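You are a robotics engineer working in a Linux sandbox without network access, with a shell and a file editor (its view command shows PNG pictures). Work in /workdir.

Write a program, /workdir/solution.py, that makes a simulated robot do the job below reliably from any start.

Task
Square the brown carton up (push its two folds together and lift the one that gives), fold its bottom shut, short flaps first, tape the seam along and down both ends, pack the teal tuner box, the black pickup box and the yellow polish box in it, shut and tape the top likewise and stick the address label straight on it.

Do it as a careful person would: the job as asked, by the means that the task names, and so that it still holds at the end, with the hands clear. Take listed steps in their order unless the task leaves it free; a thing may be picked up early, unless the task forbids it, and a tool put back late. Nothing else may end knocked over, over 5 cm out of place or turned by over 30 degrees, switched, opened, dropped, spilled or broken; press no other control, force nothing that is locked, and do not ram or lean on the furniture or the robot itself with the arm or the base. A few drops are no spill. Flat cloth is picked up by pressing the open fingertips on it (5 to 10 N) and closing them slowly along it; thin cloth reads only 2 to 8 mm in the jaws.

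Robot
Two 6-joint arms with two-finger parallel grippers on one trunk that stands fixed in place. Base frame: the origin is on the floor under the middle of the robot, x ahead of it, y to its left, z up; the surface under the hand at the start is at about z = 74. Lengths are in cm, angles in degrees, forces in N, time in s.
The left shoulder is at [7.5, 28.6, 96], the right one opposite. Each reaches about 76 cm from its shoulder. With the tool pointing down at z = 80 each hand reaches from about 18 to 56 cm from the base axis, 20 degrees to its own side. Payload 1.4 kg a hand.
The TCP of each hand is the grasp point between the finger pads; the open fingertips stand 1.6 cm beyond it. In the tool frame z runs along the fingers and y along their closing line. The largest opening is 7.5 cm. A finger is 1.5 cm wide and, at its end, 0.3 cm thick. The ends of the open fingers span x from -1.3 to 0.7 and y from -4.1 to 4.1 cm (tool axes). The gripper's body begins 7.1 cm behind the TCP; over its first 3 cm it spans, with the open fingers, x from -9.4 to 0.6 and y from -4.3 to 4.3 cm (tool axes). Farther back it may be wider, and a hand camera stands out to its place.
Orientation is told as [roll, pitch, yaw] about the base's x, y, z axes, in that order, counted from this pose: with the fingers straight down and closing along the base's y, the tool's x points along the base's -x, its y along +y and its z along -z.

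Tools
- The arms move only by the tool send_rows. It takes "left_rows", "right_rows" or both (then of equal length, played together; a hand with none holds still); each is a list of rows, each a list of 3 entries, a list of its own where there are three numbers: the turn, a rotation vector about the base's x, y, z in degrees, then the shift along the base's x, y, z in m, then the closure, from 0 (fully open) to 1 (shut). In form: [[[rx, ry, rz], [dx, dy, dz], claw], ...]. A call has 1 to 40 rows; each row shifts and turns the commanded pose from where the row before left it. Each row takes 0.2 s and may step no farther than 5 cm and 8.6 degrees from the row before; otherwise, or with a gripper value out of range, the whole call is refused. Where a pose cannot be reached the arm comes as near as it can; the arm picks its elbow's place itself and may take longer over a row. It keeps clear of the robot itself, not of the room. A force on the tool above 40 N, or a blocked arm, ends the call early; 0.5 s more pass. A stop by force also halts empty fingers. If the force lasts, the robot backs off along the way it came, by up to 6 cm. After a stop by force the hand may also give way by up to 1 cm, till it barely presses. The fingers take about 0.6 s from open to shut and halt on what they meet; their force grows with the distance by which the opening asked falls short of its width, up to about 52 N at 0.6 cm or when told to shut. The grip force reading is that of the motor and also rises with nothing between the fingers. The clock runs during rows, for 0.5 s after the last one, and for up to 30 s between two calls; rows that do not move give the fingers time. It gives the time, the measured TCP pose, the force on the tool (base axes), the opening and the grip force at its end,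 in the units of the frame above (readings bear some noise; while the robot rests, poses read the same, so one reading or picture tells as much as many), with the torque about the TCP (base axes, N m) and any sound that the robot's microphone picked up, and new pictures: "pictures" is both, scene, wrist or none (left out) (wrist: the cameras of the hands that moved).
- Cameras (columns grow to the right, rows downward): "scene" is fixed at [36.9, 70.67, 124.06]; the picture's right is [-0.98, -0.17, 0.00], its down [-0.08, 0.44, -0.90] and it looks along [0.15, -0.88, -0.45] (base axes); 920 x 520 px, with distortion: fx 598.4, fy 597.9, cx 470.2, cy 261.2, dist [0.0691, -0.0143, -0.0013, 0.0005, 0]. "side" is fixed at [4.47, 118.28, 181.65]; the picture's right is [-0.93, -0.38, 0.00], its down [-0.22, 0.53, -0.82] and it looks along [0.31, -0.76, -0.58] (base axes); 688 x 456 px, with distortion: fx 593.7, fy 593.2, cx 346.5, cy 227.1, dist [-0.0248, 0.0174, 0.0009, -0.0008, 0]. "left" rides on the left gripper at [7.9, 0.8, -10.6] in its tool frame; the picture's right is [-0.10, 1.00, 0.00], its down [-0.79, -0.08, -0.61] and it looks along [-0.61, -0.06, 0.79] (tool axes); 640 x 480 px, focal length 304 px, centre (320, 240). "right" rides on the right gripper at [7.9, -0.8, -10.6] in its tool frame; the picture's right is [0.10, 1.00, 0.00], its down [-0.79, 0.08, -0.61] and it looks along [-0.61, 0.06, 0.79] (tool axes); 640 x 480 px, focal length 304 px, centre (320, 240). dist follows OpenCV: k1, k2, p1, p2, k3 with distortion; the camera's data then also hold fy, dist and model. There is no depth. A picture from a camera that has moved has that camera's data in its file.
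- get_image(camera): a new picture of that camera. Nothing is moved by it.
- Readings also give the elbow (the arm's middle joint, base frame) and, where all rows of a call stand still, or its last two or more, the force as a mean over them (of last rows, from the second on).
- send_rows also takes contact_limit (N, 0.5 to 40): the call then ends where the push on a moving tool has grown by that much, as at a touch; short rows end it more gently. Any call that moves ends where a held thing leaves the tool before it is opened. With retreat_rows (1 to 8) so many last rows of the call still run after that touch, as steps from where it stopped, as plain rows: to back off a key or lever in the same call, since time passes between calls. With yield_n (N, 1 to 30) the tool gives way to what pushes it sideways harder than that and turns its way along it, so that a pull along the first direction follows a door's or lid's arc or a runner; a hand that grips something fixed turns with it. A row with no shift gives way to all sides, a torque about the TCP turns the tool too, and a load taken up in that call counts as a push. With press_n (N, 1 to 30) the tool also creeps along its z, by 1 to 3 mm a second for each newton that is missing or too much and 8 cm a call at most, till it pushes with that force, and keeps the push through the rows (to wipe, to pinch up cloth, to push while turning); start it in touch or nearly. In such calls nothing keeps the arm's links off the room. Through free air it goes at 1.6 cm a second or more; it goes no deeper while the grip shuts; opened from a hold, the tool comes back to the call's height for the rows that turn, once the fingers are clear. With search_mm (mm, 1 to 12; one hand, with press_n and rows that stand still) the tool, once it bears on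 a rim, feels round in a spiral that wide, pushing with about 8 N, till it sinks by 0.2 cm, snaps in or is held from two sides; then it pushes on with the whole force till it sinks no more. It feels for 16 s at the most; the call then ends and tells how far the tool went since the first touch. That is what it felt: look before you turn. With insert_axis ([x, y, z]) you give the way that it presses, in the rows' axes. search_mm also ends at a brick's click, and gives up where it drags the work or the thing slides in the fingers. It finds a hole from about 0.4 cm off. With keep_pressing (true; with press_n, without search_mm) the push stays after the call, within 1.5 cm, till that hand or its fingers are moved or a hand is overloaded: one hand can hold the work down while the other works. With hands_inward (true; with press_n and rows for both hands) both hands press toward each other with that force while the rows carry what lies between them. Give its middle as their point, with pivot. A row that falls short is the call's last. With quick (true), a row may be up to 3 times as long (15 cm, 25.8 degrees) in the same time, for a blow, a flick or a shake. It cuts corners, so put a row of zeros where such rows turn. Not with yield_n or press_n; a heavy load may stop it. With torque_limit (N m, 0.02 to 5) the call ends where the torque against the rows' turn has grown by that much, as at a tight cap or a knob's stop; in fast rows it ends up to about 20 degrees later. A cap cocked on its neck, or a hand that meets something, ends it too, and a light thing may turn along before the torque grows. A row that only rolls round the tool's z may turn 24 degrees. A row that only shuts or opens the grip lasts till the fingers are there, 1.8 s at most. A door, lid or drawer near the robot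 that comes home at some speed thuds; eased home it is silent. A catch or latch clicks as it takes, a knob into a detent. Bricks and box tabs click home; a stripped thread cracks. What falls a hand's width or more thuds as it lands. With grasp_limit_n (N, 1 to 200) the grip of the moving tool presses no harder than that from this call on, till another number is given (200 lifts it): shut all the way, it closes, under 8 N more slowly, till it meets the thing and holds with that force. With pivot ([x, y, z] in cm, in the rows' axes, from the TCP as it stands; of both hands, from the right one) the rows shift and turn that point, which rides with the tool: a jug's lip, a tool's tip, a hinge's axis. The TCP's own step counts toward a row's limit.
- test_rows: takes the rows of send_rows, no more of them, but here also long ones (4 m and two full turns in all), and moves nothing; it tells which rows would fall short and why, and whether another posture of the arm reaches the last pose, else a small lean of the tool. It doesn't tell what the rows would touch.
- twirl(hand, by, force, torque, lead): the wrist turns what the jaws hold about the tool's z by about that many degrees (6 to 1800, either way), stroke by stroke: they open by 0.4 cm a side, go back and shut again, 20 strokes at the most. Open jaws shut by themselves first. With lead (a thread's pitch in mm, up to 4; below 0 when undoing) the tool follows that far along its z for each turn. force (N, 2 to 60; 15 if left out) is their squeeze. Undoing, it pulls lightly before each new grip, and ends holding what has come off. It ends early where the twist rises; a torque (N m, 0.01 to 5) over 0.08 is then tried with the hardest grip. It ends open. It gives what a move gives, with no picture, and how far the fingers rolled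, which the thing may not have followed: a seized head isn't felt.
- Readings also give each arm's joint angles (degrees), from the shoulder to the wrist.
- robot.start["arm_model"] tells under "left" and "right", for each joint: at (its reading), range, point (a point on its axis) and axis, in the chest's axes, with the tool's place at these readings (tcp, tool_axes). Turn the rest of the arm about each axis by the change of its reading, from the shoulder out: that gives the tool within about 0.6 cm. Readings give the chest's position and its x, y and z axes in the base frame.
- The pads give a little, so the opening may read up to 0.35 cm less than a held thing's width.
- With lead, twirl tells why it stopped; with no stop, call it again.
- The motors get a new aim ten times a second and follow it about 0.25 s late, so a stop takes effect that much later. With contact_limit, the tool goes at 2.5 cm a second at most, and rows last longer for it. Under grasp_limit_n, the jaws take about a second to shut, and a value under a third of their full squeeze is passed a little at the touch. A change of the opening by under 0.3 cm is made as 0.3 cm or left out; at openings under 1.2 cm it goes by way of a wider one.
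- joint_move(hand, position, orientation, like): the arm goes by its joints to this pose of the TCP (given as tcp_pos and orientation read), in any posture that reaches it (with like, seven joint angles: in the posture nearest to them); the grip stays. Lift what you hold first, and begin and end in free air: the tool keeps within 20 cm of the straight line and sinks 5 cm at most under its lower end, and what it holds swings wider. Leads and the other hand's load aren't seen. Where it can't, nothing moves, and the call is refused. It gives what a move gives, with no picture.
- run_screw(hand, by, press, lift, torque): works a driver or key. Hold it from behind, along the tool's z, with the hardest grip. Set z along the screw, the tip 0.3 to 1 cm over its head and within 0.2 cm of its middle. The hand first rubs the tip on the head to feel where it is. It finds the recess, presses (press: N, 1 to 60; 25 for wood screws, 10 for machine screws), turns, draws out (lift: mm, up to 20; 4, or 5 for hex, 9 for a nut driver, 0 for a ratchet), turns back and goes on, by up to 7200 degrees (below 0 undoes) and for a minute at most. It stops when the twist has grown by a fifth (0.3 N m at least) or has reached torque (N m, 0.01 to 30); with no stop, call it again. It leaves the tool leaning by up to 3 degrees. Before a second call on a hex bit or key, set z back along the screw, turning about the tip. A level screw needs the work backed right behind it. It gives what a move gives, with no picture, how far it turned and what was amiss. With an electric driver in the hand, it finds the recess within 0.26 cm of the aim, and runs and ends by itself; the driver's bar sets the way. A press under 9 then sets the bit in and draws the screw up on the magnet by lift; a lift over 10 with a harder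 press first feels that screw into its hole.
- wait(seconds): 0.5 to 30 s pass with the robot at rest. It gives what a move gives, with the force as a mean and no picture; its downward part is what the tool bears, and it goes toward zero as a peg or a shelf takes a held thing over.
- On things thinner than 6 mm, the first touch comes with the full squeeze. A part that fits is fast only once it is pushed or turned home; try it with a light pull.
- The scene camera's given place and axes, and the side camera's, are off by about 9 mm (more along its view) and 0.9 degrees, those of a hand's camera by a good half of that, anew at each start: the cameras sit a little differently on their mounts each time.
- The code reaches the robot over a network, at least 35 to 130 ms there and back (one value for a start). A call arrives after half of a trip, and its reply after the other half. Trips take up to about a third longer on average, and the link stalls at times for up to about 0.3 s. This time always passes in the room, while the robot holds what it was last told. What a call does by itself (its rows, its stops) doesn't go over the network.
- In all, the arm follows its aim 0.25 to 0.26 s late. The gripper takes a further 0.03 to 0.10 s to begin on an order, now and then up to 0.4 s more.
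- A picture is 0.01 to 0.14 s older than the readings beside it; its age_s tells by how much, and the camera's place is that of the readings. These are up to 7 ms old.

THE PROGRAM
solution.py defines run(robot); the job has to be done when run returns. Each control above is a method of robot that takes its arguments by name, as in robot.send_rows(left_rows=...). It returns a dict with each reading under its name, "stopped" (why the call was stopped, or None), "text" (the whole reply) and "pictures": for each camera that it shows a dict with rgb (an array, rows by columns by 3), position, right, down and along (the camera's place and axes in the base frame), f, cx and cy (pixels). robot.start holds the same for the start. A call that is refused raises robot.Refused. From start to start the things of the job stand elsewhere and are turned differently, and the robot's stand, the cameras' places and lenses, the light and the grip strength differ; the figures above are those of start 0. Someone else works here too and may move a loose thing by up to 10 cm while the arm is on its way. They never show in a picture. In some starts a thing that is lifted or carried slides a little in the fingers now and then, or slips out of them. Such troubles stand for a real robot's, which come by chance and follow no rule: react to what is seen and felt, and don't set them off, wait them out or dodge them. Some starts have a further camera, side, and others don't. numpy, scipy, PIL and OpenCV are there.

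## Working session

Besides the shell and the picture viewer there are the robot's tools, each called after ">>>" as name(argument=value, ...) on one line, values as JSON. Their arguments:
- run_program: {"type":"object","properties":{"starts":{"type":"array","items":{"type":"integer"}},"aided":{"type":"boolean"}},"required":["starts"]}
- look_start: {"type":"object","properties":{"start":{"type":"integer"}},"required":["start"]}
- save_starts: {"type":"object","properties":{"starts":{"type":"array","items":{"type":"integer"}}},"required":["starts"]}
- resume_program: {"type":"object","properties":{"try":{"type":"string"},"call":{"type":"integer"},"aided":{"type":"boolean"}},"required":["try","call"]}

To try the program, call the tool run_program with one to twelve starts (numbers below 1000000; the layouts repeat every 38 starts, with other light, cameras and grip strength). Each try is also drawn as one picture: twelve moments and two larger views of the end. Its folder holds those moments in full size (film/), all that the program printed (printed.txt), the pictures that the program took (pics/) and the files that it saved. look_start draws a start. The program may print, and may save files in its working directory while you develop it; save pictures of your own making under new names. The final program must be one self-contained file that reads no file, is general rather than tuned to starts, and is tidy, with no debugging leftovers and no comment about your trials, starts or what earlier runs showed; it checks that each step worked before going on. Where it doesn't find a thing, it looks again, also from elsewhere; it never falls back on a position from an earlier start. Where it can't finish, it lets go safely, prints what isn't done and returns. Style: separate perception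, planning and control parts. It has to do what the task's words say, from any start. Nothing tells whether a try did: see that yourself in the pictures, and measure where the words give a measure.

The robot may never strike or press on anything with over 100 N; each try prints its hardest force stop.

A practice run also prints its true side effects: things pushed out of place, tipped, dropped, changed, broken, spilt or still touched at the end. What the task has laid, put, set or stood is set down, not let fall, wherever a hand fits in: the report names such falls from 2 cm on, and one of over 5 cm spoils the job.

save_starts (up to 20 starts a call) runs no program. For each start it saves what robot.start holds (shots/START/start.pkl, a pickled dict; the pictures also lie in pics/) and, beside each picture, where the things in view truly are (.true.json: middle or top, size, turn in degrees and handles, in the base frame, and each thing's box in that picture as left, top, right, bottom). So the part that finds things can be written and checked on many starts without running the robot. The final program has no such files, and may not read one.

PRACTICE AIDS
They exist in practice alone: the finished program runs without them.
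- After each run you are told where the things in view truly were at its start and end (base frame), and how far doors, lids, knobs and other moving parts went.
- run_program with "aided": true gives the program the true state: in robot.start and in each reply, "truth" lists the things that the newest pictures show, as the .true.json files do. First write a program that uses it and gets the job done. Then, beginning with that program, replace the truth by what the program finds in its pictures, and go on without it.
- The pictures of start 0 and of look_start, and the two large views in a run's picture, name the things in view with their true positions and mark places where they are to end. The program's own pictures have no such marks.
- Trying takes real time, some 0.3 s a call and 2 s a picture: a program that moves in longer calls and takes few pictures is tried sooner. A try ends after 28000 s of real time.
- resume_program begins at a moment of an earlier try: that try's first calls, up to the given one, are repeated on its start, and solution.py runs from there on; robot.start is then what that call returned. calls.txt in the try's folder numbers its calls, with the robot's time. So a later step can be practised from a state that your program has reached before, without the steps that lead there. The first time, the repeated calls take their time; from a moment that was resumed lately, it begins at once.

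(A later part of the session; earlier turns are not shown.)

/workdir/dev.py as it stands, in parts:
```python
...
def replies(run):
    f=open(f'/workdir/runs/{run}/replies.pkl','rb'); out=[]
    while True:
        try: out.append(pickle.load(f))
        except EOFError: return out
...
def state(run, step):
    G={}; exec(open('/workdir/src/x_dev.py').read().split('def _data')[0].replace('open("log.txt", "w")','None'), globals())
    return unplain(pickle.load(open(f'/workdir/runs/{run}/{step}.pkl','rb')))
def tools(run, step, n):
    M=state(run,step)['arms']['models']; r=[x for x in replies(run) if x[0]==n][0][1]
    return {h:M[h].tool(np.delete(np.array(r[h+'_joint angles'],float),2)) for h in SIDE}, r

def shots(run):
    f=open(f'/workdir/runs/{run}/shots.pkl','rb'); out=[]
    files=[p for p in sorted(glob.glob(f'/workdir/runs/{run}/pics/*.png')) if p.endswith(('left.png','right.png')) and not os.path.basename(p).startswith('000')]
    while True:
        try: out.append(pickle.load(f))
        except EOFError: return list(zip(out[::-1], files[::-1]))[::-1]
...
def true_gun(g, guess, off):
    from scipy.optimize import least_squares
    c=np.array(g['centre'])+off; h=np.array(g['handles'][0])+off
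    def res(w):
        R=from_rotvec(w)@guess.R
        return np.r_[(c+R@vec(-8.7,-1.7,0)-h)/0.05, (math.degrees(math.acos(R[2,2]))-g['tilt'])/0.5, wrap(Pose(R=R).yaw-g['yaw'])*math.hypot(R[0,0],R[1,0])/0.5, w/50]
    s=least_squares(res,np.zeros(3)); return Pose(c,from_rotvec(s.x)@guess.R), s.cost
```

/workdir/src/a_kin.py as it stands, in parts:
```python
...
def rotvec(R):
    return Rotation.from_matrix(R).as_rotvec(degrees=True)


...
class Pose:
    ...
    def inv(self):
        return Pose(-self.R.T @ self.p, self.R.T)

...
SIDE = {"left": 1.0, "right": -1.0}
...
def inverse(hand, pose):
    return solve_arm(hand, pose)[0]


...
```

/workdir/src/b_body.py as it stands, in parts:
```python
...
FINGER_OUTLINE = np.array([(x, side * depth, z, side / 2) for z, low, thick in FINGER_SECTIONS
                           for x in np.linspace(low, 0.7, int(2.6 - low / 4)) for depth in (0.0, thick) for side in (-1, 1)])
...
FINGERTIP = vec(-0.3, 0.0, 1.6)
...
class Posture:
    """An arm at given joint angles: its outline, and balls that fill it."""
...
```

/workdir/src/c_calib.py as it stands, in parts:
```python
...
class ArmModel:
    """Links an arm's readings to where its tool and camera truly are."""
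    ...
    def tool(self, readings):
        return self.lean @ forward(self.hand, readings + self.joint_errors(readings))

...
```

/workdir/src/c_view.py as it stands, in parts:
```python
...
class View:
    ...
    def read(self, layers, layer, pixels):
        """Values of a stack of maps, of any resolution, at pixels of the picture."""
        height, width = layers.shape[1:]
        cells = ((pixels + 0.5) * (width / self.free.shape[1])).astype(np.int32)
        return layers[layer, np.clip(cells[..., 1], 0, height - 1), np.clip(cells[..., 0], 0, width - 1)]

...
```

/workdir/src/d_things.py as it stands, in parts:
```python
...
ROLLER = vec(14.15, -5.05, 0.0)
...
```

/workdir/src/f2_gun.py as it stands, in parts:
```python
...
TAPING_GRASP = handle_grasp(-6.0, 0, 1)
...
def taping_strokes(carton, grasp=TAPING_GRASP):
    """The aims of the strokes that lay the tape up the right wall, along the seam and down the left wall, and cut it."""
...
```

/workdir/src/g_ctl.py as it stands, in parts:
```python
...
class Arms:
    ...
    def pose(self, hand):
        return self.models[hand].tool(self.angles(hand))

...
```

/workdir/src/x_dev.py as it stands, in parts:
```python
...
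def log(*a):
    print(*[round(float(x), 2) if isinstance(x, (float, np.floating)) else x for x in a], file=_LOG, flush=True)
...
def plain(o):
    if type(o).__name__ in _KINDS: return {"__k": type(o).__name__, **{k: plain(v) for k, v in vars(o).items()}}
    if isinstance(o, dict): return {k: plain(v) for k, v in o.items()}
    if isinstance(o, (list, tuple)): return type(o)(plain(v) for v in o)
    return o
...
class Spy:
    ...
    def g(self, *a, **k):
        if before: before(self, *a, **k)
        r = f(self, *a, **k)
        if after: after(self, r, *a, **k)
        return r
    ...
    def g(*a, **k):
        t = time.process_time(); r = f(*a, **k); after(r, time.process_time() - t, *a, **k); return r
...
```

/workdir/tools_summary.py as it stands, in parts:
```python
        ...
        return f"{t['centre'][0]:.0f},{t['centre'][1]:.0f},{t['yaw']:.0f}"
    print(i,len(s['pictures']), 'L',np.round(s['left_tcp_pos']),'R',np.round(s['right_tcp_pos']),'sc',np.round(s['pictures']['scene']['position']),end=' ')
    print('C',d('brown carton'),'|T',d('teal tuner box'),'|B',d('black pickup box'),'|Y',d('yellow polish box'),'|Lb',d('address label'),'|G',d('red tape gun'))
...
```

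```bash
cd /workdir; cat cv.sh; grep -n "== " runs/090_start66/log.txt; cat dev.py | head -120
```

```text
#!/bin/bash
# cv.sh RUN START FROMSTEP [TOSTEP]: compact log
f=/workdir/runs/$1_start$2/log.txt
awk -v a="== $3 " -v b="== $4 " 'index($0,a)==1{p=1} index($0,b)==1&&b!="==  "{if(p)exit} p' $f | grep -v "agree \[" | { if [ -z "$ALL" ]; then grep -v "^#"; else cat; fi; } | cut -c1-${W:-170}
1:== look_round from call 0 cpu 1
38:== square_up from call 52 cpu 12
58:== stand_up from call 70 cpu 15
77:== fold from call 87 cpu 18
124:== tape from call 127 cpu 35
202:== turn_over from call 181 cpu 40
236:== pack from call 212 cpu 46
299:== fold2 from call 261 cpu 52
344:== tape2 from call 299 cpu 67
# offline helpers
import json, pickle, glob, os, sys
for _f in ('a_kin','b_body','c_calib','c_view','d_things','e_fit','e_things','f_plan','f2_asquare','f2_flaps','f2_gun','f2_clamp','f2_boxes','g_ctl','g_eyes'): exec(open(f'/workdir/src/{_f}.py').read())
np.set_printoptions(precision=2, suppress=True, linewidth=200)
def load(path):
    d=json.load(open(path[:-4]+'.json')); d['rgb']=cv2.imread(path)[:,:,::-1].copy(); return d
def campose(d):
    M=np.array([d['right'],d['down'],d['along']],float).T
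    return Pose(d['position'],Rotation.from_matrix(M).as_matrix())
def proj(d,pts,P=None):
    P=P or campose(d); c=P.inv()(np.asarray(pts,float))
    return np.stack([d['f']*c[...,0]/c[...,2]+d['cx'],d['f']*c[...,1]/c[...,2]+d['cy']],-1)
def truth(i):
    th={}
    for f in glob.glob(f'/workdir/shots/{i}/pics/*.true.json'):
        for t in json.load(open(f))['things']: th[t['name']]=t
    return th
def draw(im,uv,col=(255,0,0),closed=True):
    cv2.polylines(im,[np.round(np.asarray(uv)*16).astype(np.int32)],closed,col,1,cv2.LINE_AA,4)
def save(im,name='/workdir/pics/m.png'): cv2.imwrite(name,im[:,:,::-1])
def grid(ims,cols,w=None):
    if w: ims=[cv2.resize(i,(w,int(i.shape[0]*w/i.shape[1])),interpolation=cv2.INTER_AREA) for i in ims]
    h=max(i.shape[0] for i in ims); ww=max(i.shape[1] for i in ims); rows=(len(ims)+cols-1)//cols
    M=np.zeros((rows*h,cols*ww,3),np.uint8)
    for k,i in enumerate(ims): M[(k//cols)*h:(k//cols)*h+i.shape[0],(k%cols)*ww:(k%cols)*ww+i.shape[1]]=i
    return M
CAL35 = {"left": [1.13, 0.67, -0.4, -1.34, -0.39, 0.25, -0.31, -0.08, -0.2, 0.37, 0.11, 0.01, -0.06, -0.95], "right": [-0.48, 0.64, 0.02, 1.0, 1.12, -4.56, 0.05, 0.21, 0.12, 0.08, 0.16, -0.14, -0.4, -1.23]}
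def replies(run):
    f=open(f'/workdir/runs/{run}/replies.pkl','rb'); out=[]
    while True:
        try: out.append(pickle.load(f))
        except EOFError: return out
def projd(d,pts):
    c=campose(d).inv()(np.asarray(pts,float))
    return cv2.projectPoints(c,np.zeros(3),np.zeros(3),np.array([[d['f'],0,d['cx']],[0,d.get('fy',d['f']),d['cy']],[0,0,1]]),np.array(d.get('dist',[0]*5),float))[0][:,0]
def why(room, hand, aim, other=None, load=None, touched=(), ignore=(), lim=2):
    if joint_margin(hand, aim.pose) < -50: return 'far'
    p = aim.posture(hand, load); pts, rad = p.outline[:, :3], p.outline[:, 3]
    g = {f'{n}'[:6]+str(k): (b.distances(pts) - rad) for n, bs in list(room.blocks.items()) + [('t',touched)] if n not in ignore for k, b in enumerate(bs)}
    g = {n: (round(float(d.min()), 1), int(d.argmin())) for n, d in g.items() if d.min() < lim}
    if joint_margin(hand, aim.pose)<5*lim: g['q']=p.q.round().astype(int).tolist()
    if ball_gap(p.front, p.upper_arm) - 1.5<lim: g['own']=round(ball_gap(p.front, p.upper_arm) - 1.5, 1)
    if other and ball_gap(p.bulk, other.bulk)<lim: g['other']=round(ball_gap(p.bulk, other.bulk), 1)
    return g
def true_carton(T):
    c = T["brown carton"]; w = [t for n, t in T.items() if n.endswith("wall")]
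    w = T.get("brown carton left wall") or w[0]
    ey = -unit(w["axis"]); ang = 180 - w["now"] if "back" in w["name"] else w["now"]
    ex = turn(Z, c["yaw"]) @ X; ex = unit(ex - ey * (ex @ ey)); ez = np.cross(ex, ey); a = math.radians(ang)
    return Pose(np.array(c["centre"]) + ez * (0.17 + 8 * math.sin(a)) + ex * 8 * math.cos(a), np.column_stack([ex, -ez, ey]))
def tool_of(r, h): return ArmModel(h, CAL35[h]).tool(np.delete(np.array(r[h + "_joint angles"], float), 2))
STARTS69=(1,3,8,12,14,21,23,28,29,33,34,37)
def survey(run):
    data,T=pickle.load(open(f'/workdir/runs/{run}/survey.pkl','rb')); fs=sorted(glob.glob(f'/workdir/runs/{run}/pics/*.png'))
    fs=[f for f in fs if not os.path.basename(f).startswith('000') and f.endswith(('left.png','right.png'))][:len(data)]
    return [View(h,dict(rgb=cv2.imread(f)[:,:,::-1],f=ff,cx=c[0]+.5,cy=c[1]+.5),q,7.5,ArmModel(h),(),31) for (h,q,ff,c),f in zip(data,fs)],T

def calibrated(s,run='069'):
    V,T=survey(f'{run}_start{s}'); e,poses,pts=pickle.load(open(f'/workdir/runs/{run}_start{s}/cal.pkl','rb'))
    for v,(p,R) in zip(V,poses): v.pose=Pose(p,R); v.mask(ArmModel(v.hand,e[v.hand]))
    return V,T,{h:ArmModel(h,e[h]) for h in e},pts

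def overlay(v,shape,pose,zoom=None,size=400,screens=()):
    r,sp=shape.shown(v,pose,screens); P=v.project(pose(shape.rims[r])); ok=v.sees(pose(shape.rims[r]))
    Q=P[ok] if ok.sum()>3 else P; c=np.clip((Q.min(0)+Q.max(0))/2,0,(640,480)); half=min(320,(Q.max(0)-Q.min(0)).max()/2+12); k=size/2/half
    im=np.where(v.free[...,None]>0,v.rgb,v.rgb//2+np.uint8([0,0,90]))
    im=cv2.warpAffine(im,np.array([[k,0,size/2-k*c[0]],[0,k,size/2-k*c[1]]]),(size,size),flags=cv2.INTER_CUBIC)
    for p in (P-c)*k+size/2: cv2.circle(im,tuple(np.rint(np.clip(p,-999,9999)*4).astype(int).tolist()),4,(0,255,0),-1,cv2.LINE_AA,2)
    return im

def ortho(V,P,xr,yr,res=0.1,stat=np.nanmedian):
    xs,ys=np.meshgrid(np.arange(*xr,res),np.arange(yr[1],yr[0],-res)); G=P(np.stack([xs,ys,xs*0],-1)); st=[]
    for v in V:
        uv=v.project(G).astype(np.float32); ok=cv2.remap(v.free,uv[...,0],uv[...,1],0)>0; im=cv2.remap(v.rgb,uv[...,0],uv[...,1],1).astype(np.float32); im[~ok]=np.nan; st.append(im)
    import warnings; warnings.simplefilter('ignore')
    return np.nan_to_num(stat(st,0)).astype(np.uint8)
def gridl(im,xr,yr,res,step=2):
    for x in range(int(np.ceil(xr[0]/step))*step,int(xr[1]),step):
        u=int((x-xr[0])/res); im[:6,u]=255; cv2.putText(im,str(x),(u-6,18),0,.35,(255,255,255))
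    for y in range(int(np.ceil(yr[0]/step))*step,int(yr[1]),step):
        u=int((yr[1]-y)/res)-1; im[u,:6]=255; cv2.putText(im,str(y),(8,u+3),0,.35,(255,255,255))
    return im
def layout(i):
    """true poses of a layout; table and leaflet from a survey where there is one"""
    T=truth(i)
    for run in sorted(glob.glob(f'/workdir/runs/*_start{i}/survey.pkl')): T={**pickle.load(open(run,'rb'))[1],**T}
    worlds=[pickle.load(open(p,'rb')) for p in sorted(glob.glob(f'/workdir/runs/*_start{i}/world.pkl'))[:1]]
    for F,t in worlds: T={**t,**T}
    f=lambda n,z,dy=0: Pose((*T[n]['centre'][:2],TABLE_Z+z),turn(Z,T[n]['yaw']+dy)) if n in T else None
    W={CARTON:f('brown carton',0),GUN:f('red tape gun',2.9),LABEL:f('address label',7.5,90),**{n:f(n,BOXES[n][2]/2) for n in BOXES}}
    p=f'/workdir/runs/069_start{i}/found.pkl'
    for F in [pickle.load(open(p,'rb'))] if os.path.exists(p) else [w[0] for w in worlds]: W['leaflet']=Pose(*F['leaflet']); W['table']=F['table']
    if 'table' not in W: W['table']=(W[LABEL].p[0]-37.5,W[LABEL].p[1]-14)
    return W

def filled(i):
    W=layout(i); e=W['table']
    if W[CARTON] is None: W[CARTON]=Pose((e[0]+14,e[1]+57,TABLE_Z),turn(Z,-90))
    if W[GUN] is None: W[GUN]=Pose((e[0]+20,e[1]+77,TABLE_Z+2.9),turn(Z,180))
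    return W

def room_of(W):
    room=Room()
    for n in THINGS: room.put(n,W[n])
    e=W.get('table',(W[GUN].p[0]-20,W[GUN].p[1]-77)); room.bound(Block(Pose((e[0]+50,e[1]+100,54)),(100,200,40)),W.get('leaflet',Pose((e[0]+41,e[1]+49,74))),W[GUN]); return room
FULL=[i for i in range(38) if all(layout(i)[n] is not None for n in THINGS)]
def state(run, step):
    G={}; exec(open('/workdir/src/x_dev.py').read().split('def _data')[0].replace('open("log.txt", "w")','None'), globals())
    return unplain(pickle.load(open(f'/workdir/runs/{run}/{step}.pkl','rb')))
def tools(run, step, n):
    M=state(run,step)['arms']['models']; r=[x for x in replies(run) if x[0]==n][0][1]
    return {h:M[h].tool(np.delete(np.array(r[h+'_joint angles'],float),2)) for h in SIDE}, r

def shots(run):
    f=open(f'/workdir/runs/{run}/shots.pkl','rb'); out=[]
    files=[p for p in sorted(glob.glob(f'/workdir/runs/{run}/pics/*.png')) if p.endswith(('left.png','right.png')) and not os.path.basename(p).startswith('000')]
    while True:
        try: out.append(pickle.load(f))
        except EOFError: return list(zip(out[::-1], files[::-1]))[::-1]
def view_of(d, p):
```

```bash
cd /workdir; cat src/x_dev.py
```

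```text
# ---- development helpers (not part of the final program)
import time, pickle, os, sys, traceback
np.set_printoptions(precision=1, suppress=True, linewidth=200)
_LOG = open("log.txt", "w")
def log(*a):
    print(*[round(float(x), 2) if isinstance(x, (float, np.floating)) else x for x in a], file=_LOG, flush=True)
_KINDS = {c.__name__: c for c in (Pose, Block, Drum, Aim, ArmModel, Carton)}
def plain(o):
    if type(o).__name__ in _KINDS: return {"__k": type(o).__name__, **{k: plain(v) for k, v in vars(o).items()}}
    if isinstance(o, dict): return {k: plain(v) for k, v in o.items()}
    if isinstance(o, (list, tuple)): return type(o)(plain(v) for v in o)
    return o
def unplain(o):
    if isinstance(o, dict) and "__k" in o:
        r = object.__new__(_KINDS[o["__k"]]); vars(r).update({k: unplain(v) for k, v in o.items() if k != "__k"}); return r
    if isinstance(o, dict): return {k: unplain(v) for k, v in o.items()}
    if isinstance(o, (list, tuple)): return type(o)(unplain(v) for v in o)
    return o
def _data(o): return {k: plain(v) for k, v in vars(o).items() if k not in ("robot", "room", "arms", "eyes", "reply", "random", "views") and not isinstance(v, Skill) and not callable(v) or isinstance(v, Pose)}
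def _parts(job): return dict(job=job, arms=job.arms, room=job.room, eyes=job.eyes, **{k: v for k, v in vars(job).items() if isinstance(v, Skill)})
class Spy:
    def __init__(s, robot):
        s.robot, s.start, s.Refused, s.n, s.truth, s.arms, s.wall, s.offset = robot, robot.start, robot.Refused, 0, {}, None, None, np.zeros(3)
        s.take(robot.start); s.dump = open("replies.pkl", "wb"); s.shots = open("shots.pkl", "wb"); s.pics = 0
    def take(s, r):
        for t in r.get("truth", []) or []:
            s.truth[t["name"]] = dict(t, n=s.n)
            if t["name"].endswith("wall"): s.axis = np.array(t["axis"]); s.wall = round(180 - t["now"], 1) if "back" in t["name"] else t["now"]
    def get_image(s, **k):
        r = s.robot.get_image(**k); s.n += 1; s.take(r); return r
    def wait(s, **k):
        s.n += 1; return s.robot.wait(**k)
    def send_rows(s, **k):
        r = s.robot.send_rows(**k); s.n += 1; s.take(r)
        pickle.dump((s.n, {a: b for a, b in r.items() if a != "pictures"}, dict(s.truth)), s.dump); s.dump.flush()
        line = f"#{s.n} t{r['t']:.0f}"
        for h in SIDE:
            if h + "_rows" in k:
                P = s.arms.models[h].tool(np.delete(np.array(r[h + "_joint angles"], float), 2))
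                line += f" {h[0]} {P(FINGERTIP)} F{np.linalg.norm(r[h + '_force']):.0f} g{r[h + '_finger_gap']}"
        extra = [l[:160] for l in r["text"].split("\n") if l and not l.startswith(("t:", "left_", "right_", "chest", "left joints", "right joints", "truth", "stops so far"))]
        log(line, "w", s.wall, r["stopped"] or "", *extra)
        return r
    def carton(s):
        c = s.truth["brown carton"]; ey = -unit(s.axis); ex = turn(Z, c["yaw"]) @ X; ex = unit(ex - ey * (ex @ ey)); ez = np.cross(ex, ey)
        w = math.radians(s.wall)
        return Pose(np.array(c["centre"]) + s.offset + ez * (0.17 + 8 * math.sin(w)) + ex * 8 * math.cos(w), np.column_stack([ex, -ez, ey]))
    def state(s, cam="scene"):
        if cam: s.get_image(camera=cam)
        T = s.truth
        if "brown carton" not in T or s.wall is None: return
        K = s.carton(); now = lambda end: [round(T.get(f"brown carton {w} {end} flap", {}).get("now", -99)) for w in ("left", "right", "front", "back")]
        log("   TRUE", K.p, round(K.yaw % 180, 1), "up", round(math.degrees(math.acos(np.clip(K.R[2, 2], -1, 1)))), "wall", s.wall, "B", now("bottom"), "T", now("top"))
def watch(cls, name, after=None, before=None):
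    f = getattr(cls, name)
    def g(self, *a, **k):
        if before: before(self, *a, **k)
        r = f(self, *a, **k)
        if after: after(self, r, *a, **k)
        return r
    setattr(cls, name, g)
def watch_fn(name, after):
    f = globals()[name]
    def g(*a, **k):
        t = time.process_time(); r = f(*a, **k); after(r, time.process_time() - t, *a, **k); return r
    globals()[name] = g
TRUE_NAMES = {CARTON: ("brown carton", 0, 360), GUN: ("red tape gun", 0, 360), LABEL: ("address label", 90, 360), **{n: (n, 0, 180) for n in BOXES}}
def rig(robot, resume=None):
    spy = Spy(robot); job = Job(spy); spy.arms = job.arms
    if resume:
        state = pickle.load(open("/workdir/runs/" + resume + ".pkl", "rb")); spy.n, spy.offset = state["n"], state["offset"]; spy.truth = {**state["truth"], **spy.truth}
        for k, o in _parts(job).items(): vars(o).update(unplain(state.get(k, {})))
    def shot(arms, v, *a, **k):
        pickle.dump(dict(n=spy.n, hand=v.hand, readings=v.readings, gap=v.gap, balls=v.balls, f=v.f, centre=v.centre, errors=arms.models[v.hand].errors,
                         jpg=cv2.imencode(".png", v.rgb)[1] if spy.n < 0 else None, truth=dict(spy.truth), offset=spy.offset), spy.shots); spy.shots.flush()
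    watch(Arms, "look", shot)
    def noted(eyes, r, name, pose):
        tn, dy, per = TRUE_NAMES[name]; t = spy.truth.get(tn)
        if t: log("   note", name, pose.p[:2], round(pose.yaw), "err", (pose.p - t["centre"] - spy.offset)[:2], round(wrap(pose.yaw - t["yaw"] - dy, per), 1))
    watch(Eyes, "note", noted)
    watch(Eyes, "grasp_on", lambda eyes, r, name, hand, grasp: log("   in hand: roller off", (grasp @ r.inv())(ROLLER) - ROLLER, "turn", (grasp @ r.inv()).yaw))
    watch(Eyes, "label", lambda eyes, r: log("   label seen", r and (eyes.carton.pose.inv()(r.p), round(wrap(r.yaw - eyes.carton.pose.yaw, 180), 1))))
    def surveyed(eyes, r):
        d = [eyes.places[n].p - spy.truth[t[0]]["centre"] for n, t in TRUE_NAMES.items() if t[0] in spy.truth]
        if d: spy.offset = np.median(d, axis=0) * (1, 1, 0)
        log("   offset", spy.offset, "table", eyes.table.corners()[0, :2], [np.round(m.errors[:6], 1) for m in eyes.arms.models.values()])
    watch(Eyes, "survey", surveyed)
    watch_fn("find_leaflet", lambda r, t, views, table: pickle.dump((dict(leaflet=(r.p, r.R), table=table.corners()[0, :2]), spy.truth), open("world.pkl", "wb")))
    def fitted(r, t, forms, guess, views, *a):
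        K = r[1].pose; log("   SEEN", K.p, round(K.yaw % 180, 1), "shear", r[1].shear, r[2].astype(int).ravel(), "agree", r[3], "views", len(views), "cpu", t); spy.state(None)
    watch_fn("fit_carton", fitted)
    def mishap(job):
        e = sys.exc_info()[1]; log("!  MISHAP", e, [f"{f.name}:{f.lineno}" for f in traceback.extract_tb(e.__traceback__)[1:]]); spy.state()
    watch(Job, "let_go", before=mishap)
    watch(Eyes, "tape", lambda eyes, r, *a: (log("   TAPE", np.max(CONTRASTS, axis=0).round(2).tolist(), "views", len(CONTRASTS)), CONTRASTS.clear()))
    CONTRASTS = []; watch_fn("tape_contrasts", lambda r, t, *a: CONTRASTS.append(r))
    watch(Fit, "agreement", lambda fit, r, pose: spy.n > 70 and len(fit.shape.spots) and log("   agree", np.round(np.array(r) * 100)))
    return spy, job
TRIES = 3
def play(spy, job, steps):
    for step in steps.split():
        pickle.dump(dict({k: _data(o) for k, o in _parts(job).items()}, n=spy.n, offset=spy.offset, truth=spy.truth), open(f"{step}.pkl", "wb"))
        log("==", step, "from call", spy.n, "cpu", round(time.process_time()))
        try: job.do(getattr(job, step.rstrip("2")), TRIES)
        except Trouble as e:
            log("!! TROUBLE", e, [f"{f.name}:{f.lineno}" for f in traceback.extract_tb(e.__traceback__)[1:]]); print("trouble in", step, e); spy.state(); return False
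        except Exception:
            log(traceback.format_exc()); raise
    pickle.dump(dict({k: _data(o) for k, o in _parts(job).items()}, n=spy.n, offset=spy.offset, truth=spy.truth), open("end.pkl", "wb"))
    log("== end from call", spy.n, "cpu", round(time.process_time())); print("all done"); return True
```

```bash
cd /workdir; ALL=1 W=200 ./cv.sh 090 66 tape2 | grep -v "SEEN\|TRUE" | cut -c1-190 | awk 'NR<=22 || (NR>=30 && NR<=48)'; echo ...; ALL=1 W=200 ./cv.sh 090 66 tape2 | tail -22 | grep -v "SEEN\|TRUE"
```

```text
== tape2 from call 299 cpu 67
#300 t612 l [ 30.7  32.1 102.7] F2 g4.49 w 89.8 
#301 t614 r [44.6  9.7 93.9] F3 g7.51 w 89.8 
#302 t615 r [44.7  9.7 93.9] F4 g7.51 w 89.8 
#303 t620 r [43.8  9.1 84.6] F18 g4.22 w 89.8 
#304 t622 l [33.8 15.8 98.3] F3 g4.49 w 89.8 
   after hold_down [-0.  -0.   0.1] [-0.3 -0.6 -0.3]
#307 t628 l [29.8 19.7 80.9] F1 g5.98 w 89.8 
   note tape gun [33.7 24.9] 38 err [-0.  -0.2] -0.3
   note tape gun [33.7 25. ] 38 err [-0.1 -0.2] 0.1
#309 t629 l [29.8 19.7 75. ] F2 g5.98 w 89.8 
#310 t630 l [29.8 19.7 74.9] F1 g5.98 w 89.8 
#311 t631 l [29.8 19.7 74.9] F3 g2.18 w 89.8 
#312 t633 l [29.6 19.9 81.8] F7 g2.18 w 89.8 
#313 t639 l [ 27.5  -5.4 110. ] F4 g2.18 w 89.8  left hand out of reach, approached as far as the arm can: row 23 (row 23: the arm would meet the other arm; short by 0.3 cm and 1.0 degrees)
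!  MISHAP the left arm was stopped ['tape:2772', 'tape:2529', 'travel:1935', 'play:1893']
#315 t640 l [ 27.5  -5.4 110.1] F5 g2.18 w 89.8  left hand out of reach, approached as far as the arm can: row 1 (row 1: the arm would meet the other arm; short by 1.2 cm and 3.0 degrees)
#316 t640 l [ 27.5  -5.4 110.1] F4 g2.18 w 89.8  left hand out of reach, approached as far as the arm can: row 1 (row 1: the arm would meet the other arm; short by 2.4 cm and 3.0 degrees)
#317 t642 l [ 22.8   0.1 114.7] F6 g2.18 w 89.8 
#318 t644 r [43.7  9.5 85.2] F5 g4.28 w 89.8 
#319 t645 r [43.5  6.6 92.3] F1 g4.25 w 89.8 
#320 t649 r [ 30.9 -32.  102.7] F3 g4.25 w 89.8 
   note tape gun [33.7 23. ] 39 err [ 0.8 -1.6] 2.0
   note tape gun [32.7 24.4] 37 err [-0.2 -0.2] 0.3
#329 t667 l [ 30.9  31.6 104.7] F2 g5.98 w 89.8 
#330 t668 l [ 34.1  15.6 100.2] F2 g5.98 w 89.8 
#332 t671 r [33.8 -3.9 98.9] F5 g4.25 w 89.8 
#334 t674 l [ 31.   31.9 104.6] F3 g5.98 w 89.8 
#335 t676 r [44.5  9.6 93.7] F4 g7.45 w 89.8 
#336 t682 r [43.4  9.  84.6] F20 g4.22 w 89.8 
#337 t684 l [ 33.7  15.6 100.1] F2 g5.98 w 89.7 
   after hold_down [ 0.1 -0.2  2. ] [-0.5 -0.6 -0.2]
#340 t689 l [28.6 18.8 83.1] F1 g5.98 w 89.7 
   note tape gun [32.9 24.3] 37 err [ 0.  -0.2] -0.3
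   note tape gun [32.7 24.4] 37 err [-0.2 -0.2] 0.3
#342 t690 l [28.6 18.8 77.1] F2 g5.98 w 89.7 
#343 t692 l [28.1 19.6 75.6] F4 g5.98 w 89.7 
#344 t692 l [27.8 19.9 75.5] F1 g5.98 w 89.7 
#345 t693 l [27.7 19.9 75.4] F2 g5.98 w 89.7 
#346 t694 l [27.9 19.8 75.5] F4 g2.18 w 89.7 
#347 t696 l [28.1 19.5 82.1] F6 g2.18 w 89.7 
...
#394 t787 r [ 31.  -32.  102.7] F3 g0.0 w 89.6 
#395 t790 l [ 31.   31.9 104.6] F2 g5.98 w 89.6 
#396 t792 l [ 34.2  16.  100.1] F3 g5.98 w 89.6 
#398 t795 r [33.9 -3.5 98.9] F5 g0.0 w 89.6 
#400 t798 l [ 30.9  32.  104.8] F1 g5.98 w 89.6 
#401 t800 r [44.6  9.8 93.7] F1 g7.48 w 89.6 
#402 t806 r [43.1  8.6 84.5] F27 g4.18 w 89.6 
#403 t808 l [ 34.   15.7 100.3] F3 g5.98 w 89.6 
!  MISHAP the flaps do not go down ['tape:2770', 'g:2887', 'hold_down:2434']
#406 t809 l [ 34.   15.6 102.3] F4 g5.98 w 89.6 
#407 t811 l [ 34.2  14.2 106.1] F5 g5.98 w 89.6 
#408 t812 r [43.1  8.8 85. ] F3 g4.25 w 89.6 
#409 t814 r [42.8  5.9 92.3] F2 g4.25 w 89.6 
#410 t817 r [ 30.6 -32.  102.5] F4 g4.25 w 89.6 
#411 t819 l [ 31.   31.9 104.6] F2 g5.98 w 89.6 
!! TROUBLE the flaps do not go down ['do:2719', 'tape:2770', 'g:2887', 'hold_down:2434']
```

```bash
cd /workdir; cat src/b_body.py; cat > /tmp/t.py <<'E'
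exec(open('/workdir/dev.py').read())
for n in (313,315,316):
    T,r=tools('090_start66','tape2',n)
    P={h:Posture(h,np.delete(np.array(r[h+'_joint angles'],float),2),r[h+'_finger_gap'],None) for h in SIDE}
    a,b=P['left'].bulk,P['right'].bulk
    D=np.linalg.norm(a[:,None,:3]-b[None,:,:3],axis=2)-a[:,None,3]-b[None,:,3]
    i,j=np.unravel_index(D.argmin(),D.shape); print(n,D.min(),i,len(a),a[i],j,len(b),b[j],r['left_joint angles'],r['right_joint angles'])
E
python3 /tmp/t.py; grep -h "out of reach" runs/08[89]*/log.txt runs/090*/log.txt | cut -c1-220
```

```text
# ---------------------------------------------------------------- the robot's shape

FINGER_PROFILE = vec((-6.6, -5.0, -3.5, -2.1, -0.8, 0.4, 1.6), (-9.5, -7.6, -5.6, -4.3, -3.0, -2.1, -1.3),
                     (2.4, 2.2, 1.6, 1.1, 0.63, 0.45, 0.25))
FINGER_SECTIONS = [(z, *(np.interp(z, FINGER_PROFILE[0], row) for row in FINGER_PROFILE[1:])) for z in np.linspace(1.6, -6.6, 12)]
FINGER_OUTLINE = np.array([(x, side * depth, z, side / 2) for z, low, thick in FINGER_SECTIONS
                           for x in np.linspace(low, 0.7, int(2.6 - low / 4)) for depth in (0.0, thick) for side in (-1, 1)])
HOUSING = np.array(
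    [(x, y, z) for x in np.linspace(-9.4, 0.6, 9) for y in np.linspace(-4.3, 4.3, 8) for z in (-7.1, -8.6, -10.1)
     if abs(y) > 4 or abs(x + 4.4) > 4]
    + [(-4.4 + 3 * math.cos(a), 3 * math.sin(a), z) for a in np.arange(8) * math.pi / 4 for z in (-12.5, -15, -17.5, -20)]
    + [(x, y, z) for x, z in ((9.6, -11.0), (8.3, -9.5), (8.3, -12.6), (6.8, -11.0)) for y in (-1.8, -0.6, 0.6, 1.8)]
    + [(x, 0.0, -11.0) for x in (1.8, 3.0, 4.2, 5.4)])
HAND_BULK = np.array([(-6.5, 0, -8.6, 4.6), (-2.0, 0, -8.6, 4.6), (-4.4, 0, -14, 3.5), (8.3, 0, -11, 2.3), (4, 0, -11, 2)])
FOREARM_BULK = np.array([(0, y, 0, 5.0) for y in (-3.8, 0, 3.8)] + [(-6, y, 2.5, 3.4) for y in (-1.5, 1.5)]
                        + [(-6, 0, z, 3.5) for z in (6, 9, 12, 15, 18, 21)])
WRIST_BULK = np.array([(0, 0, 0, 4.2), (-3, 0, 4, 3.6), (0, 0, WRIST_LINK, 3.3), (-4, 0, WRIST_LINK, 3.5), (-7, 0, WRIST_LINK, 3.6)])
FULL_GAP = 7.5
FINGERTIP = vec(-0.3, 0.0, 1.6)
FINGER_TAPER = np.maximum(1.0, 6.0 / (1.601 - FINGER_OUTLINE[:, 2]))


class Block:
    """An oriented box: the pose of its middle and its size."""

    def __init__(self, pose, size):
        self.pose = pose
        self.size = np.array(size, float)

    def on(self, pose):
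        return type(self)(pose @ self.pose, self.size)

    def corners(self):
        return self.pose(np.array(list(itertools.product((-0.5, 0.5), repeat=3))) * self.size)

    def distances(self, points):
        """Signed distances of points."""
        d = np.abs((points - self.pose.p) @ self.pose.R) - self.size / 2
        return np.sqrt((np.maximum(d, 0) ** 2).sum(axis=-1)) + np.minimum(d.max(axis=-1), 0)

    def crossed(self, points, eye):
        """Whether the block lies between points and an eye."""
        start, half = (points - self.pose.p) @ self.pose.R, np.maximum(self.size / 2 - 0.03, 0.005)
        way = (eye - self.pose.p) @ self.pose.R - start + 1e-9
        near, far = (-np.sign(way) * half - start) / way, (np.sign(way) * half - start) / way
        return np.maximum(near.max(axis=1), 0) < np.minimum(far.min(axis=1), 1)


class Drum(Block):
    """The cylinder that stands in a block."""

    def distances(self, points):
        local = (points - self.pose.p) @ self.pose.R
        out, up = np.hypot(local[..., 0], local[..., 1]) - self.size[0] / 2, np.abs(local[..., 2]) - self.size[2] / 2
        return np.hypot(np.maximum(out, 0), np.maximum(up, 0)) + np.minimum(np.maximum(out, up), 0)


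CARRIAGE = Block(Pose((-4.3, 0, -8.15)), (10.2, 10.6, 3.7))


def placed(balls, pose):
    return np.column_stack([pose(balls[:, :3]), balls[:, 3]])


class Posture:
    """An arm at given joint angles: its outline, and balls that fill it."""

    def __init__(self, hand, q, gap, load=None):
        self.hand, self.q = hand, q
        shoulder, elbow, wrist, centre, self.tool = arm_points(hand, q)
        forearm = Pose(elbow, turn(Z, -SIDE[hand] * q[0]) @ turn(Y, q[1] + q[2]))
        link = Pose(wrist, forearm.R @ turn(Y, q[3]))
        links = np.vstack([placed(FOREARM_BULK, forearm), placed(WRIST_BULK, link)])
        fingers = FINGER_OUTLINE[:, :3] + np.outer(FINGER_OUTLINE[:, 3], Y * gap)
        points = self.tool(np.vstack([fingers, HOUSING]))
        load = np.zeros((0, 4)) if load is None else load
        hand_balls, load = placed(HAND_BULK, self.tool), placed(load, self.tool)
        self.upper_arm = np.array([(*(shoulder + (elbow - shoulder) * t), 4.0) for t in np.linspace(-0.2, 0.9, 9)])
        self.outline = np.vstack([np.column_stack([points, np.zeros(len(points))]), links, load])
        self.front = np.vstack([np.column_stack([points[:len(fingers)], np.full(len(fingers), 0.1)]), hand_balls, load])
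        self.bulk = np.vstack([self.front, links, self.upper_arm])


class Sweep:
    """The space that an arm fills in several postures."""

    def __init__(self, postures):
        self.bulk = np.vstack([posture.bulk for posture in postures])


def ball_gap(some, others):
    return float((cdist(some[:, :3], others[:, :3]) - some[:, None, 3] - others[None, :, 3]).min())
313 3.089617094642943 3 190 [ 27.2  -4.3 113.9   0.1] 172 190 [ 32.6  -8.3 113.8   3.5] [70.4, -25.2, 0.0, 135.3, -19.1, 111.8, -9.6] [39.2, 45.6, 0.0, 73.9, 31.3, 61.7, -34.8]
315 3.114766705479272 1 190 [ 27.   -4.4 113.9   0.1] 171 190 [ 30.5 -10.  115.3   3.5] [70.4, -25.3, 0.0, 135.3, -19.1, 111.8, -9.7] [39.2, 45.6, 0.0, 73.9, 31.3, 61.7, -34.8]
316 3.114766705479272 1 190 [ 27.   -4.4 113.9   0.1] 171 190 [ 30.5 -10.  115.3   3.5] [70.4, -25.3, 0.0, 135.3, -19.1, 111.8, -9.7] [39.2, 45.6, 0.0, 73.9, 31.3, 61.7, -34.9]
#206 t415 l [ 31.7  -9.8 114.4] F7 g2.18 r [46.4  2.1 92.5] F23 g4.84 w 89.8  left hand out of reach, approached as far as the arm can: row 6 (row 6: the arm would meet the other arm; short by 0.4 cm and 0.0 degrees)
#208 t416 l [ 31.7  -9.8 114.5] F6 g2.18 w 89.8  left hand out of reach, approached as far as the arm can: row 1 (row 1: the arm would meet the other arm; short by 1.5 cm and 3.0 degrees)
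#209 t417 l [ 31.7  -9.8 114.5] F7 g2.18 w 89.8  left hand out of reach, approached as far as the arm can: row 1 (row 1: the arm would meet the other arm; short by 2.5 cm and 3.0 degrees)
#313 t639 l [ 27.5  -5.4 110. ] F4 g2.18 w 89.8  left hand out of reach, approached as far as the arm can: row 23 (row 23: the arm would meet the other arm; short by 0.3 cm and 1.0 degrees)
#315 t640 l [ 27.5  -5.4 110.1] F5 g2.18 w 89.8  left hand out of reach, approached as far as the arm can: row 1 (row 1: the arm would meet the other arm; short by 1.2 cm and 3.0 degrees)
#316 t640 l [ 27.5  -5.4 110.1] F4 g2.18 w 89.8  left hand out of reach, approached as far as the arm can: row 1 (row 1: the arm would meet the other arm; short by 2.4 cm and 3.0 degrees)
```

```bash
cd /workdir; grep -l "would meet the other" runs/0[789]*/log.txt; cat src/a_kin.py | sed -n 60,159p
```

```text
runs/071_start14/log.txt
runs/071_start6/log.txt
runs/073_start6/log.txt
runs/077_start29/log.txt
runs/078_start1/log.txt
runs/078_start14/log.txt
runs/078_start2/log.txt
runs/078_start21/log.txt
runs/078_start29/log.txt
runs/078_start6/log.txt
runs/078_start8/log.txt
runs/089_start29/log.txt
runs/090_start66/log.txt
def wrap(degrees, period=360.0):
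    return (degrees + period / 2) % period - period / 2


class Pose:
    """A rigid frame: position in cm and rotation matrix."""

    def __init__(self, p=(0, 0, 0), R=None):
        self.p = np.array(p, float)
        self.R = np.eye(3) if R is None else np.array(R, float)

    def __matmul__(self, other):
        return Pose(self.p + self.R @ other.p, self.R @ other.R)

    def __call__(self, *points):
        pts = np.asarray(points[0] if len(points) == 1 else points, float)
        return pts @ self.R.T + self.p

    def inv(self):
        return Pose(-self.R.T @ self.p, self.R.T)

    def shifted(self, d):
        return Pose(self.p + d, self.R)

    def advanced(self, d):
        return Pose(self.p + self.R[:, 2] * d, self.R)

    def turned(self, axis, degrees, about=None):
        T = turn(axis, degrees)
        about = self.p if about is None else about
        return Pose(about + T @ (self.p - about), T @ self.R)

    def toward(self, other, s):
        return Pose(self.p + s * (other.p - self.p), from_rotvec(s * rotvec(other.R @ self.R.T)) @ self.R)

    def gap(self, other):
        return np.linalg.norm(self.p - other.p), np.linalg.norm(rotvec(other.R @ self.R.T))

    @property
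    def yaw(self):
        return math.degrees(math.atan2(self.R[1, 0], self.R[0, 0]))


# ---------------------------------------------------------------- arm kinematics

JOINT_LOW = vec(-148, -88, 2, -88, 2, -118)
JOINT_HIGH = vec(173, 118, 175, 88, 178, 118)
SHOULDER_OUT, SHOULDER_Z, UPPER_ARM, FOREARM, FOREARM_BEND, WRIST_LINK = 2.0, 96.0, 26.4, 25.22, 13.76, 7.4
WRIST_IN_TOOL = vec(-4.4, 0.0, -16.65)
SIDE = {"left": 1.0, "right": -1.0}


def arm_base(hand):
    return vec(6.0, 30.0 * SIDE[hand], SHOULDER_Z)


def arm_points(hand, q):
    """Shoulder, elbow, the two wrist joints and the tool pose at the joint angles q."""
    s = SIDE[hand]
    heading = turn(Z, -s * q[0])
    shoulder = arm_base(hand) + heading @ X * SHOULDER_OUT
    elbow = shoulder + heading @ turn(Y, q[1]) @ Z * UPPER_ARM
    wrist = elbow + heading @ turn(Y, q[1] + q[2] - FOREARM_BEND) @ Z * FOREARM
    link = heading @ turn(Y, q[1] + q[2] + q[3])
    centre = wrist + link @ Z * WRIST_LINK
    R = link @ turn(X, -s * (q[4] - 90)) @ turn(Z, -s * q[5])
    return shoulder, elbow, wrist, centre, Pose(centre - R @ WRIST_IN_TOOL, R)


def forward(hand, q):
    return arm_points(hand, q)[-1]


def solve_arm(hand, pose):
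    """Joint angles of the elbow-up posture that comes nearest to a tool pose, and the cm of reach that are left."""
    s = SIDE[hand]
    w = pose(WRIST_IN_TOOL) - arm_base(hand)
    azimuth = math.degrees(math.atan2(w[1], w[0]))
    local = turn(Z, -azimuth) @ pose.R
    pitch = math.degrees(math.atan2(local[0, 2], local[2, 2])) % 360
    rest = turn(Y, -pitch) @ local
    swing = math.degrees(math.atan2(-rest[1, 2], rest[2, 2]))
    roll = math.degrees(math.atan2(-rest[0, 1], rest[0, 0]))
    r = math.hypot(w[0], w[1]) - SHOULDER_OUT - WRIST_LINK * math.sin(math.radians(pitch))
    h = w[2] - WRIST_LINK * math.cos(math.radians(pitch))
    c = max(-1.0, min(0.985, (r * r + h * h - UPPER_ARM ** 2 - FOREARM ** 2) / (2 * UPPER_ARM * FOREARM)))
    bend = math.acos(c)
    q2 = math.degrees(math.atan2(r, h) - math.atan2(FOREARM * math.sin(bend), UPPER_ARM + FOREARM * c))
    q3 = math.degrees(bend) + FOREARM_BEND
    return vec(-s * azimuth, q2, q3, pitch - q2 - q3, 90 - s * swing, -s * roll), UPPER_ARM + FOREARM - math.hypot(r, h)


def inverse(hand, pose):
    return solve_arm(hand, pose)[0]


def joint_margin(hand, pose):
    """Degrees by which a pose stays inside the joint ranges (5 for each cm of reach left); negative beyond them."""
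    q, reach = solve_arm(hand, pose)
    return float(min((q - JOINT_LOW).min(), (JOINT_HIGH - q).min(), 5 * reach))
```

```bash
cd /workdir; cat > /tmp/t.py <<'E'
exec(open('/workdir/dev.py').read())
import re
for f in sorted(glob.glob('/workdir/runs/0[789]*/log.txt')):
    run=f.split('/')[-2]; L=[l for l in open(f) if 'would meet the other' in l]
    if not L: continue
    R={x[0]:x[1] for x in replies(run)}
    n=int(L[0].split()[0][1:]); r=R.get(n)
    if not r: continue
    q={h:np.delete(np.array(r[h+'_joint angles'],float),2) for h in SIDE}
    P={h:Posture(h,q[h],r[h+'_finger_gap'],None) for h in SIDE}
    a,b=P['left'].bulk,P['right'].bulk
    D=np.linalg.norm(a[:,None,:3]-b[None,:,:3],axis=2)-a[:,None,3]-b[None,:,3]
    i,j=np.unravel_index(D.argmin(),D.shape); print(run,n,round(D.min(),1),i,a[i],j,b[j],'tcp',r['left_tcp_pos'],P['left'].tool.p, L[0][-40:].strip())
print(len(FINGER_OUTLINE))
E
python3 /tmp/t.py; grep -n "tape(self, aside" -A3 src/h3_taping.py; python3 - <<'E'
exec(open('/workdir/dev.py').read())
S=state('090_start66','tape2'); c=S['eyes']['carton']; a=taping_strokes(c)['near'][0]; print(a.pose(FINGERTIP), inverse('left',a.pose), a.pose.R)
E
```

```text
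071_start14 85 -0.5 2 [ 34.44   9.77 100.12   0.1 ] 161 [36.07  6.2  98.65  4.6 ] tcp [33.07, 10.39, 101.57] [ 33.06  10.4  101.54] r arm; short by 0.8 cm and 0.0 degrees)
071_start6 80 0.1 160 [ 46.96  17.59 109.04   4.6 ] 180 [ 46.32   9.48 107.52   3.6 ] tcp [40.91, 12.26, 102.03] [ 40.87  12.19 101.97] r arm; short by 0.9 cm and 0.0 degrees)
073_start6 109 -0.5 180 [49.49  9.63 95.23  3.6 ] 180 [46.94  3.75 93.18  3.6 ] tcp [43.89, 13.08, 76.35] [43.91 13.12 76.35] r arm; short by 0.5 cm and 4.0 degrees)
077_start29 158 -0.2 0 [ 33.68 -13.16 114.48   0.1 ] 173 [ 35.62 -15.55 115.84   3.5 ] tcp [32.57, -11.87, 113.28] [ 32.59 -11.9  113.26] r arm; short by 0.4 cm and 0.0 degrees)
078_start1 172 4.2 47 [ 31.28  -9.7  112.83   0.1 ] 173 [ 36.13 -13.91 117.31   3.5 ] tcp [30.11, -11.68, 109.16] [ 30.15 -11.68 109.19] t forearm leant on something, up to 8 N
078_start14 193 3.4 11 [ 33.6  -10.44 111.55   0.1 ] 173 [ 36.6  -13.18 117.24   3.5 ] tcp [31.85, -10.57, 109.71] [ 31.9  -10.57 109.75] t forearm leant on something, up to 6 N
078_start2 187 2.1 3 [ 33.56 -12.42 113.09   0.1 ] 172 [ 36.2  -15.6  117.03   3.5 ] tcp [31.59, -11.63, 111.82] [ 31.6  -11.63 111.83] ress of base, trunk or arm so far: 34 N
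078_start21 186 2.0 3 [ 29.03  -9.9  114.25   0.1 ] 172 [ 32.17 -11.88 118.39   3.5 ] tcp [26.87, -9.68, 113.09] [ 26.88  -9.69 113.08] r arm; short by 0.8 cm and 0.0 degrees)
078_start29 149 3.1 59 [ 33.91  -9.22 112.05   0.1 ] 175 [ 38.19 -12.59 116.02   3.5 ] tcp [33.45, -12.18, 107.66] [ 33.46 -12.19 107.68] r arm; short by 0.5 cm and 0.0 degrees)
078_start6 162 1.5 3 [ 33.2  -12.47 113.78   0.1 ] 173 [ 35.64 -14.83 117.63   3.5 ] tcp [31.13, -12.0, 112.39] [ 31.17 -12.   112.47] t forearm leant on something, up to 7 N
078_start8 169 3.3 98 [ 26.35 -12.07 116.61   0.1 ] 167 [ 21.29 -18.78 116.55   5.  ] tcp [31.02, -13.66, 109.57] [ 31.02 -13.68 109.57] t forearm leant on something, up to 6 N
089_start29 206 1.9 3 [ 34.39  -9.52 114.34   0.1 ] 174 [ 37.36 -11.75 118.36   3.5 ] tcp [32.33, -9.3, 112.99] [ 32.37  -9.31 112.96] r arm; short by 0.4 cm and 0.0 degrees)
090_start66 313 3.1 3 [ 27.22  -4.3  113.86   0.1 ] 172 [ 32.55  -8.35 113.78   3.5 ] tcp [25.33, -3.79, 112.32] [ 25.33  -3.81 112.37] r arm; short by 0.3 cm and 1.0 degrees)
160
90:    def tape(self, aside):
91-        """Tapes the seam while the right hand holds the flaps down; aside are its aims for making way.
92-        Returns for each end whether the tape was heard to stick all the way there."""
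93-        arms, carton = self.arms, self.eyes.carton
[ 25.6  -4.8 100.5] [ 68.1  -3.6 163.4 -77.1 106.5  -0.1] [[ 0.   0.8  0.6]
 [-0.1  0.6 -0.8]
 [-1.  -0.   0.1]]
```

```bash
cd /workdir; sed -n 120,150p dev.py; cat > /tmp/t.py <<'E'
exec(open('/workdir/dev.py').read())
out=[]
for f in sorted(glob.glob('/workdir/runs/089*/log.txt')+glob.glob('/workdir/runs/090*/log.txt')):
    run=f.split('/')[-2]
    try: S=shots(run)
    except Exception as e: print(run,e); continue
    R=replies(run)
    for d,p in S:
        if d['hand']=='left' and 1.4<d['gap']<2.6 and d['n']>100:
            M=ArmModel('left',d['errors']); T=M.tool(d['readings']); g=d['truth'].get('red tape gun')
            G=true_gun(g,T@TAPING_GRASP.inv(),d['offset']); D=TAPING_GRASP@T.inv()@G
            print(run,d['n'],g['n'],'rot',rotvec(D.R).round(1),'at pads',(D(TAPING_GRASP.p)-TAPING_GRASP.p).round(1),'roller',(D(ROLLER)-ROLLER).round(1))
            out.append((run,d['n'],p,d,plain(D) if 0 else (D.p,D.R)))
pickle.dump(out,open('/workdir/inhand.pkl','wb'))
E
python3 /tmp/t.py
```

```text
def view_of(d, p):
    return View(d['hand'], dict(rgb=cv2.imread(p)[:,:,::-1], f=d['f'], cx=d['centre'][0]+.5, cy=d['centre'][1]+.5), d['readings'], d['gap'], ArmModel(d['hand'], d['errors']), d['balls'])

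def true_gun(g, guess, off):
    from scipy.optimize import least_squares
    c=np.array(g['centre'])+off; h=np.array(g['handles'][0])+off
    def res(w):
        R=from_rotvec(w)@guess.R
        return np.r_[(c+R@vec(-8.7,-1.7,0)-h)/0.05, (math.degrees(math.acos(R[2,2]))-g['tilt'])/0.5, wrap(Pose(R=R).yaw-g['yaw'])*math.hypot(R[0,0],R[1,0])/0.5, w/50]
    s=least_squares(res,np.zeros(3)); return Pose(c,from_rotvec(s.x)@guess.R), s.costTraceback (most recent call last):
  File "/tmp/t.py", line 11, in <module>
    G=true_gun(g,T@TAPING_GRASP.inv(),d['offset']); D=TAPING_GRASP@T.inv()@G
                                                      ~~~~~~~~~~~~~~~~~~~~^~
  File "<string>", line 72, in __matmul__
AttributeError: 'tuple' object has no attribute 'p'
```

```bash
cd /workdir; sed -i "s/d\['offset'\]); D=/d['offset'])[0]; D=/" /tmp/t.py; python3 /tmp/t.py | sed 's/_start/\//; s/  */ /g'
```

```text
089/14 197 197 rot [ 0.3 3.7 -0.6] at pads [0.5 0.2 0.2] roller [ 0.5 -0. -1.1]
089/14 276 276 rot [ 1.7 0.7 -0.4] at pads [0.2 0.2 0.3] roller [ 0.2 0.1 -0.1]
089/14 450 450 rot [ 1. 0.4 -0.9] at pads [0. 0. 0.1] roller [-0. -0.3 -0.1]
089/29 139 139 rot [-2.2 0.6 -0.3] at pads [0. 0.5 0.2] roller [0. 0.4 0.1]
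089/29 199 199 rot [-1.9 4.6 -0. ] at pads [0.1 0.5 0. ] roller [ 0.1 0.5 -1.5]
089/34 178 178 rot [-0.3 -0.3 -0.4] at pads [-0.1 0.2 0. ] roller [-0.1 0. 0.1]
089/37 178 178 rot [-1.9 0.1 -0.6] at pads [ 0.3 0.4 -0.1] roller [0.3 0.3 0. ]
089/37 327 327 rot [-3.5 4.5 -0.4] at pads [ 0.3 0.5 -0.1] roller [ 0.3 0.3 -1.5]
089/37 388 388 rot [ 0.2 0.4 -0.3] at pads [ 0.1 0.4 -0.1] roller [ 0. 0.3 -0.3]
089/8 161 161 rot [ 1.9 0.4 -0.5] at pads [-0.3 0.5 -0.3] roller [-0.3 0.3 -0.6]
089/8 313 313 rot [-0. 0.7 -0.8] at pads [-0.1 0.4 -0.2] roller [-0.2 0.2 -0.5]
089/9 186 186 rot [-0.5 -0.3 -0.7] at pads [ 0.1 -0.1 0. ] roller [ 0. -0.4 0.1]
090/43 146 146 rot [ 0.3 0.2 -0.7] at pads [-0. 0.1 0.2] roller [-0. -0.1 0.1]
090/43 286 286 rot [-2.2 0.5 -1.1] at pads [-0.2 0.1 0.2] roller [-0.2 -0.2 0.2]
090/47 151 151 rot [-0.4 0.3 -0.4] at pads [ 0.1 -0.2 0. ] roller [ 0. -0.3 -0.1]
090/50 150 150 rot [-0.8 0.4 -0.4] at pads [0.2 0.1 0.2] roller [ 0.2 -0. 0.1]
090/50 314 314 rot [-0.5 0.3 -0.2] at pads [0.1 0.1 0. ] roller [ 0.1 0.1 -0. ]
090/56 147 147 rot [-1.5 3.7 -0.5] at pads [0.2 0.5 0.1] roller [ 0.2 0.3 -1.2]
090/56 187 187 rot [-0.2 17.7 -0.1] at pads [-1.1 0.5 -3.1] roller [-1.9 0.5 -9.3]
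090/56 216 216 rot [-0.7 4.5 0.2] at pads [-0.5 0.3 -2.8] roller [-0.5 0.4 -4.3]
090/59 167 167 rot [ 2.3 0.2 -0.5] at pads [-0.1 -0.3 0.1] roller [-0.1 -0.5 -0.1]
090/66 150 150 rot [-0.9 -0. -0.3] at pads [-0. 0. -0.1] roller [-0. -0.1 -0. ]
090/66 349 349 rot [-0.3 -1.8 -1. ] at pads [ 0.9 -0.1 -0.3] roller [ 0.9 -0.4 0.3]
090/72 161 161 rot [ 5. 0.6 -0.2] at pads [-0.1 0.3 0. ] roller [-0.1 0.2 -0.5]
090/75 154 154 rot [-1.2 10.1 -0.9] at pads [ 0.3 0.5 -0.3] roller [-0. 0.1 -3.7]
090/75 221 221 rot [-1.8 0.4 -0.6] at pads [ 0.1 0.3 -0.1] roller [ 0. 0.1 -0.1]
090/75 364 364 rot [ 1.5 0.4 -0.4] at pads [-0.1 0.5 -0.1] roller [-0.1 0.4 -0.4]
```

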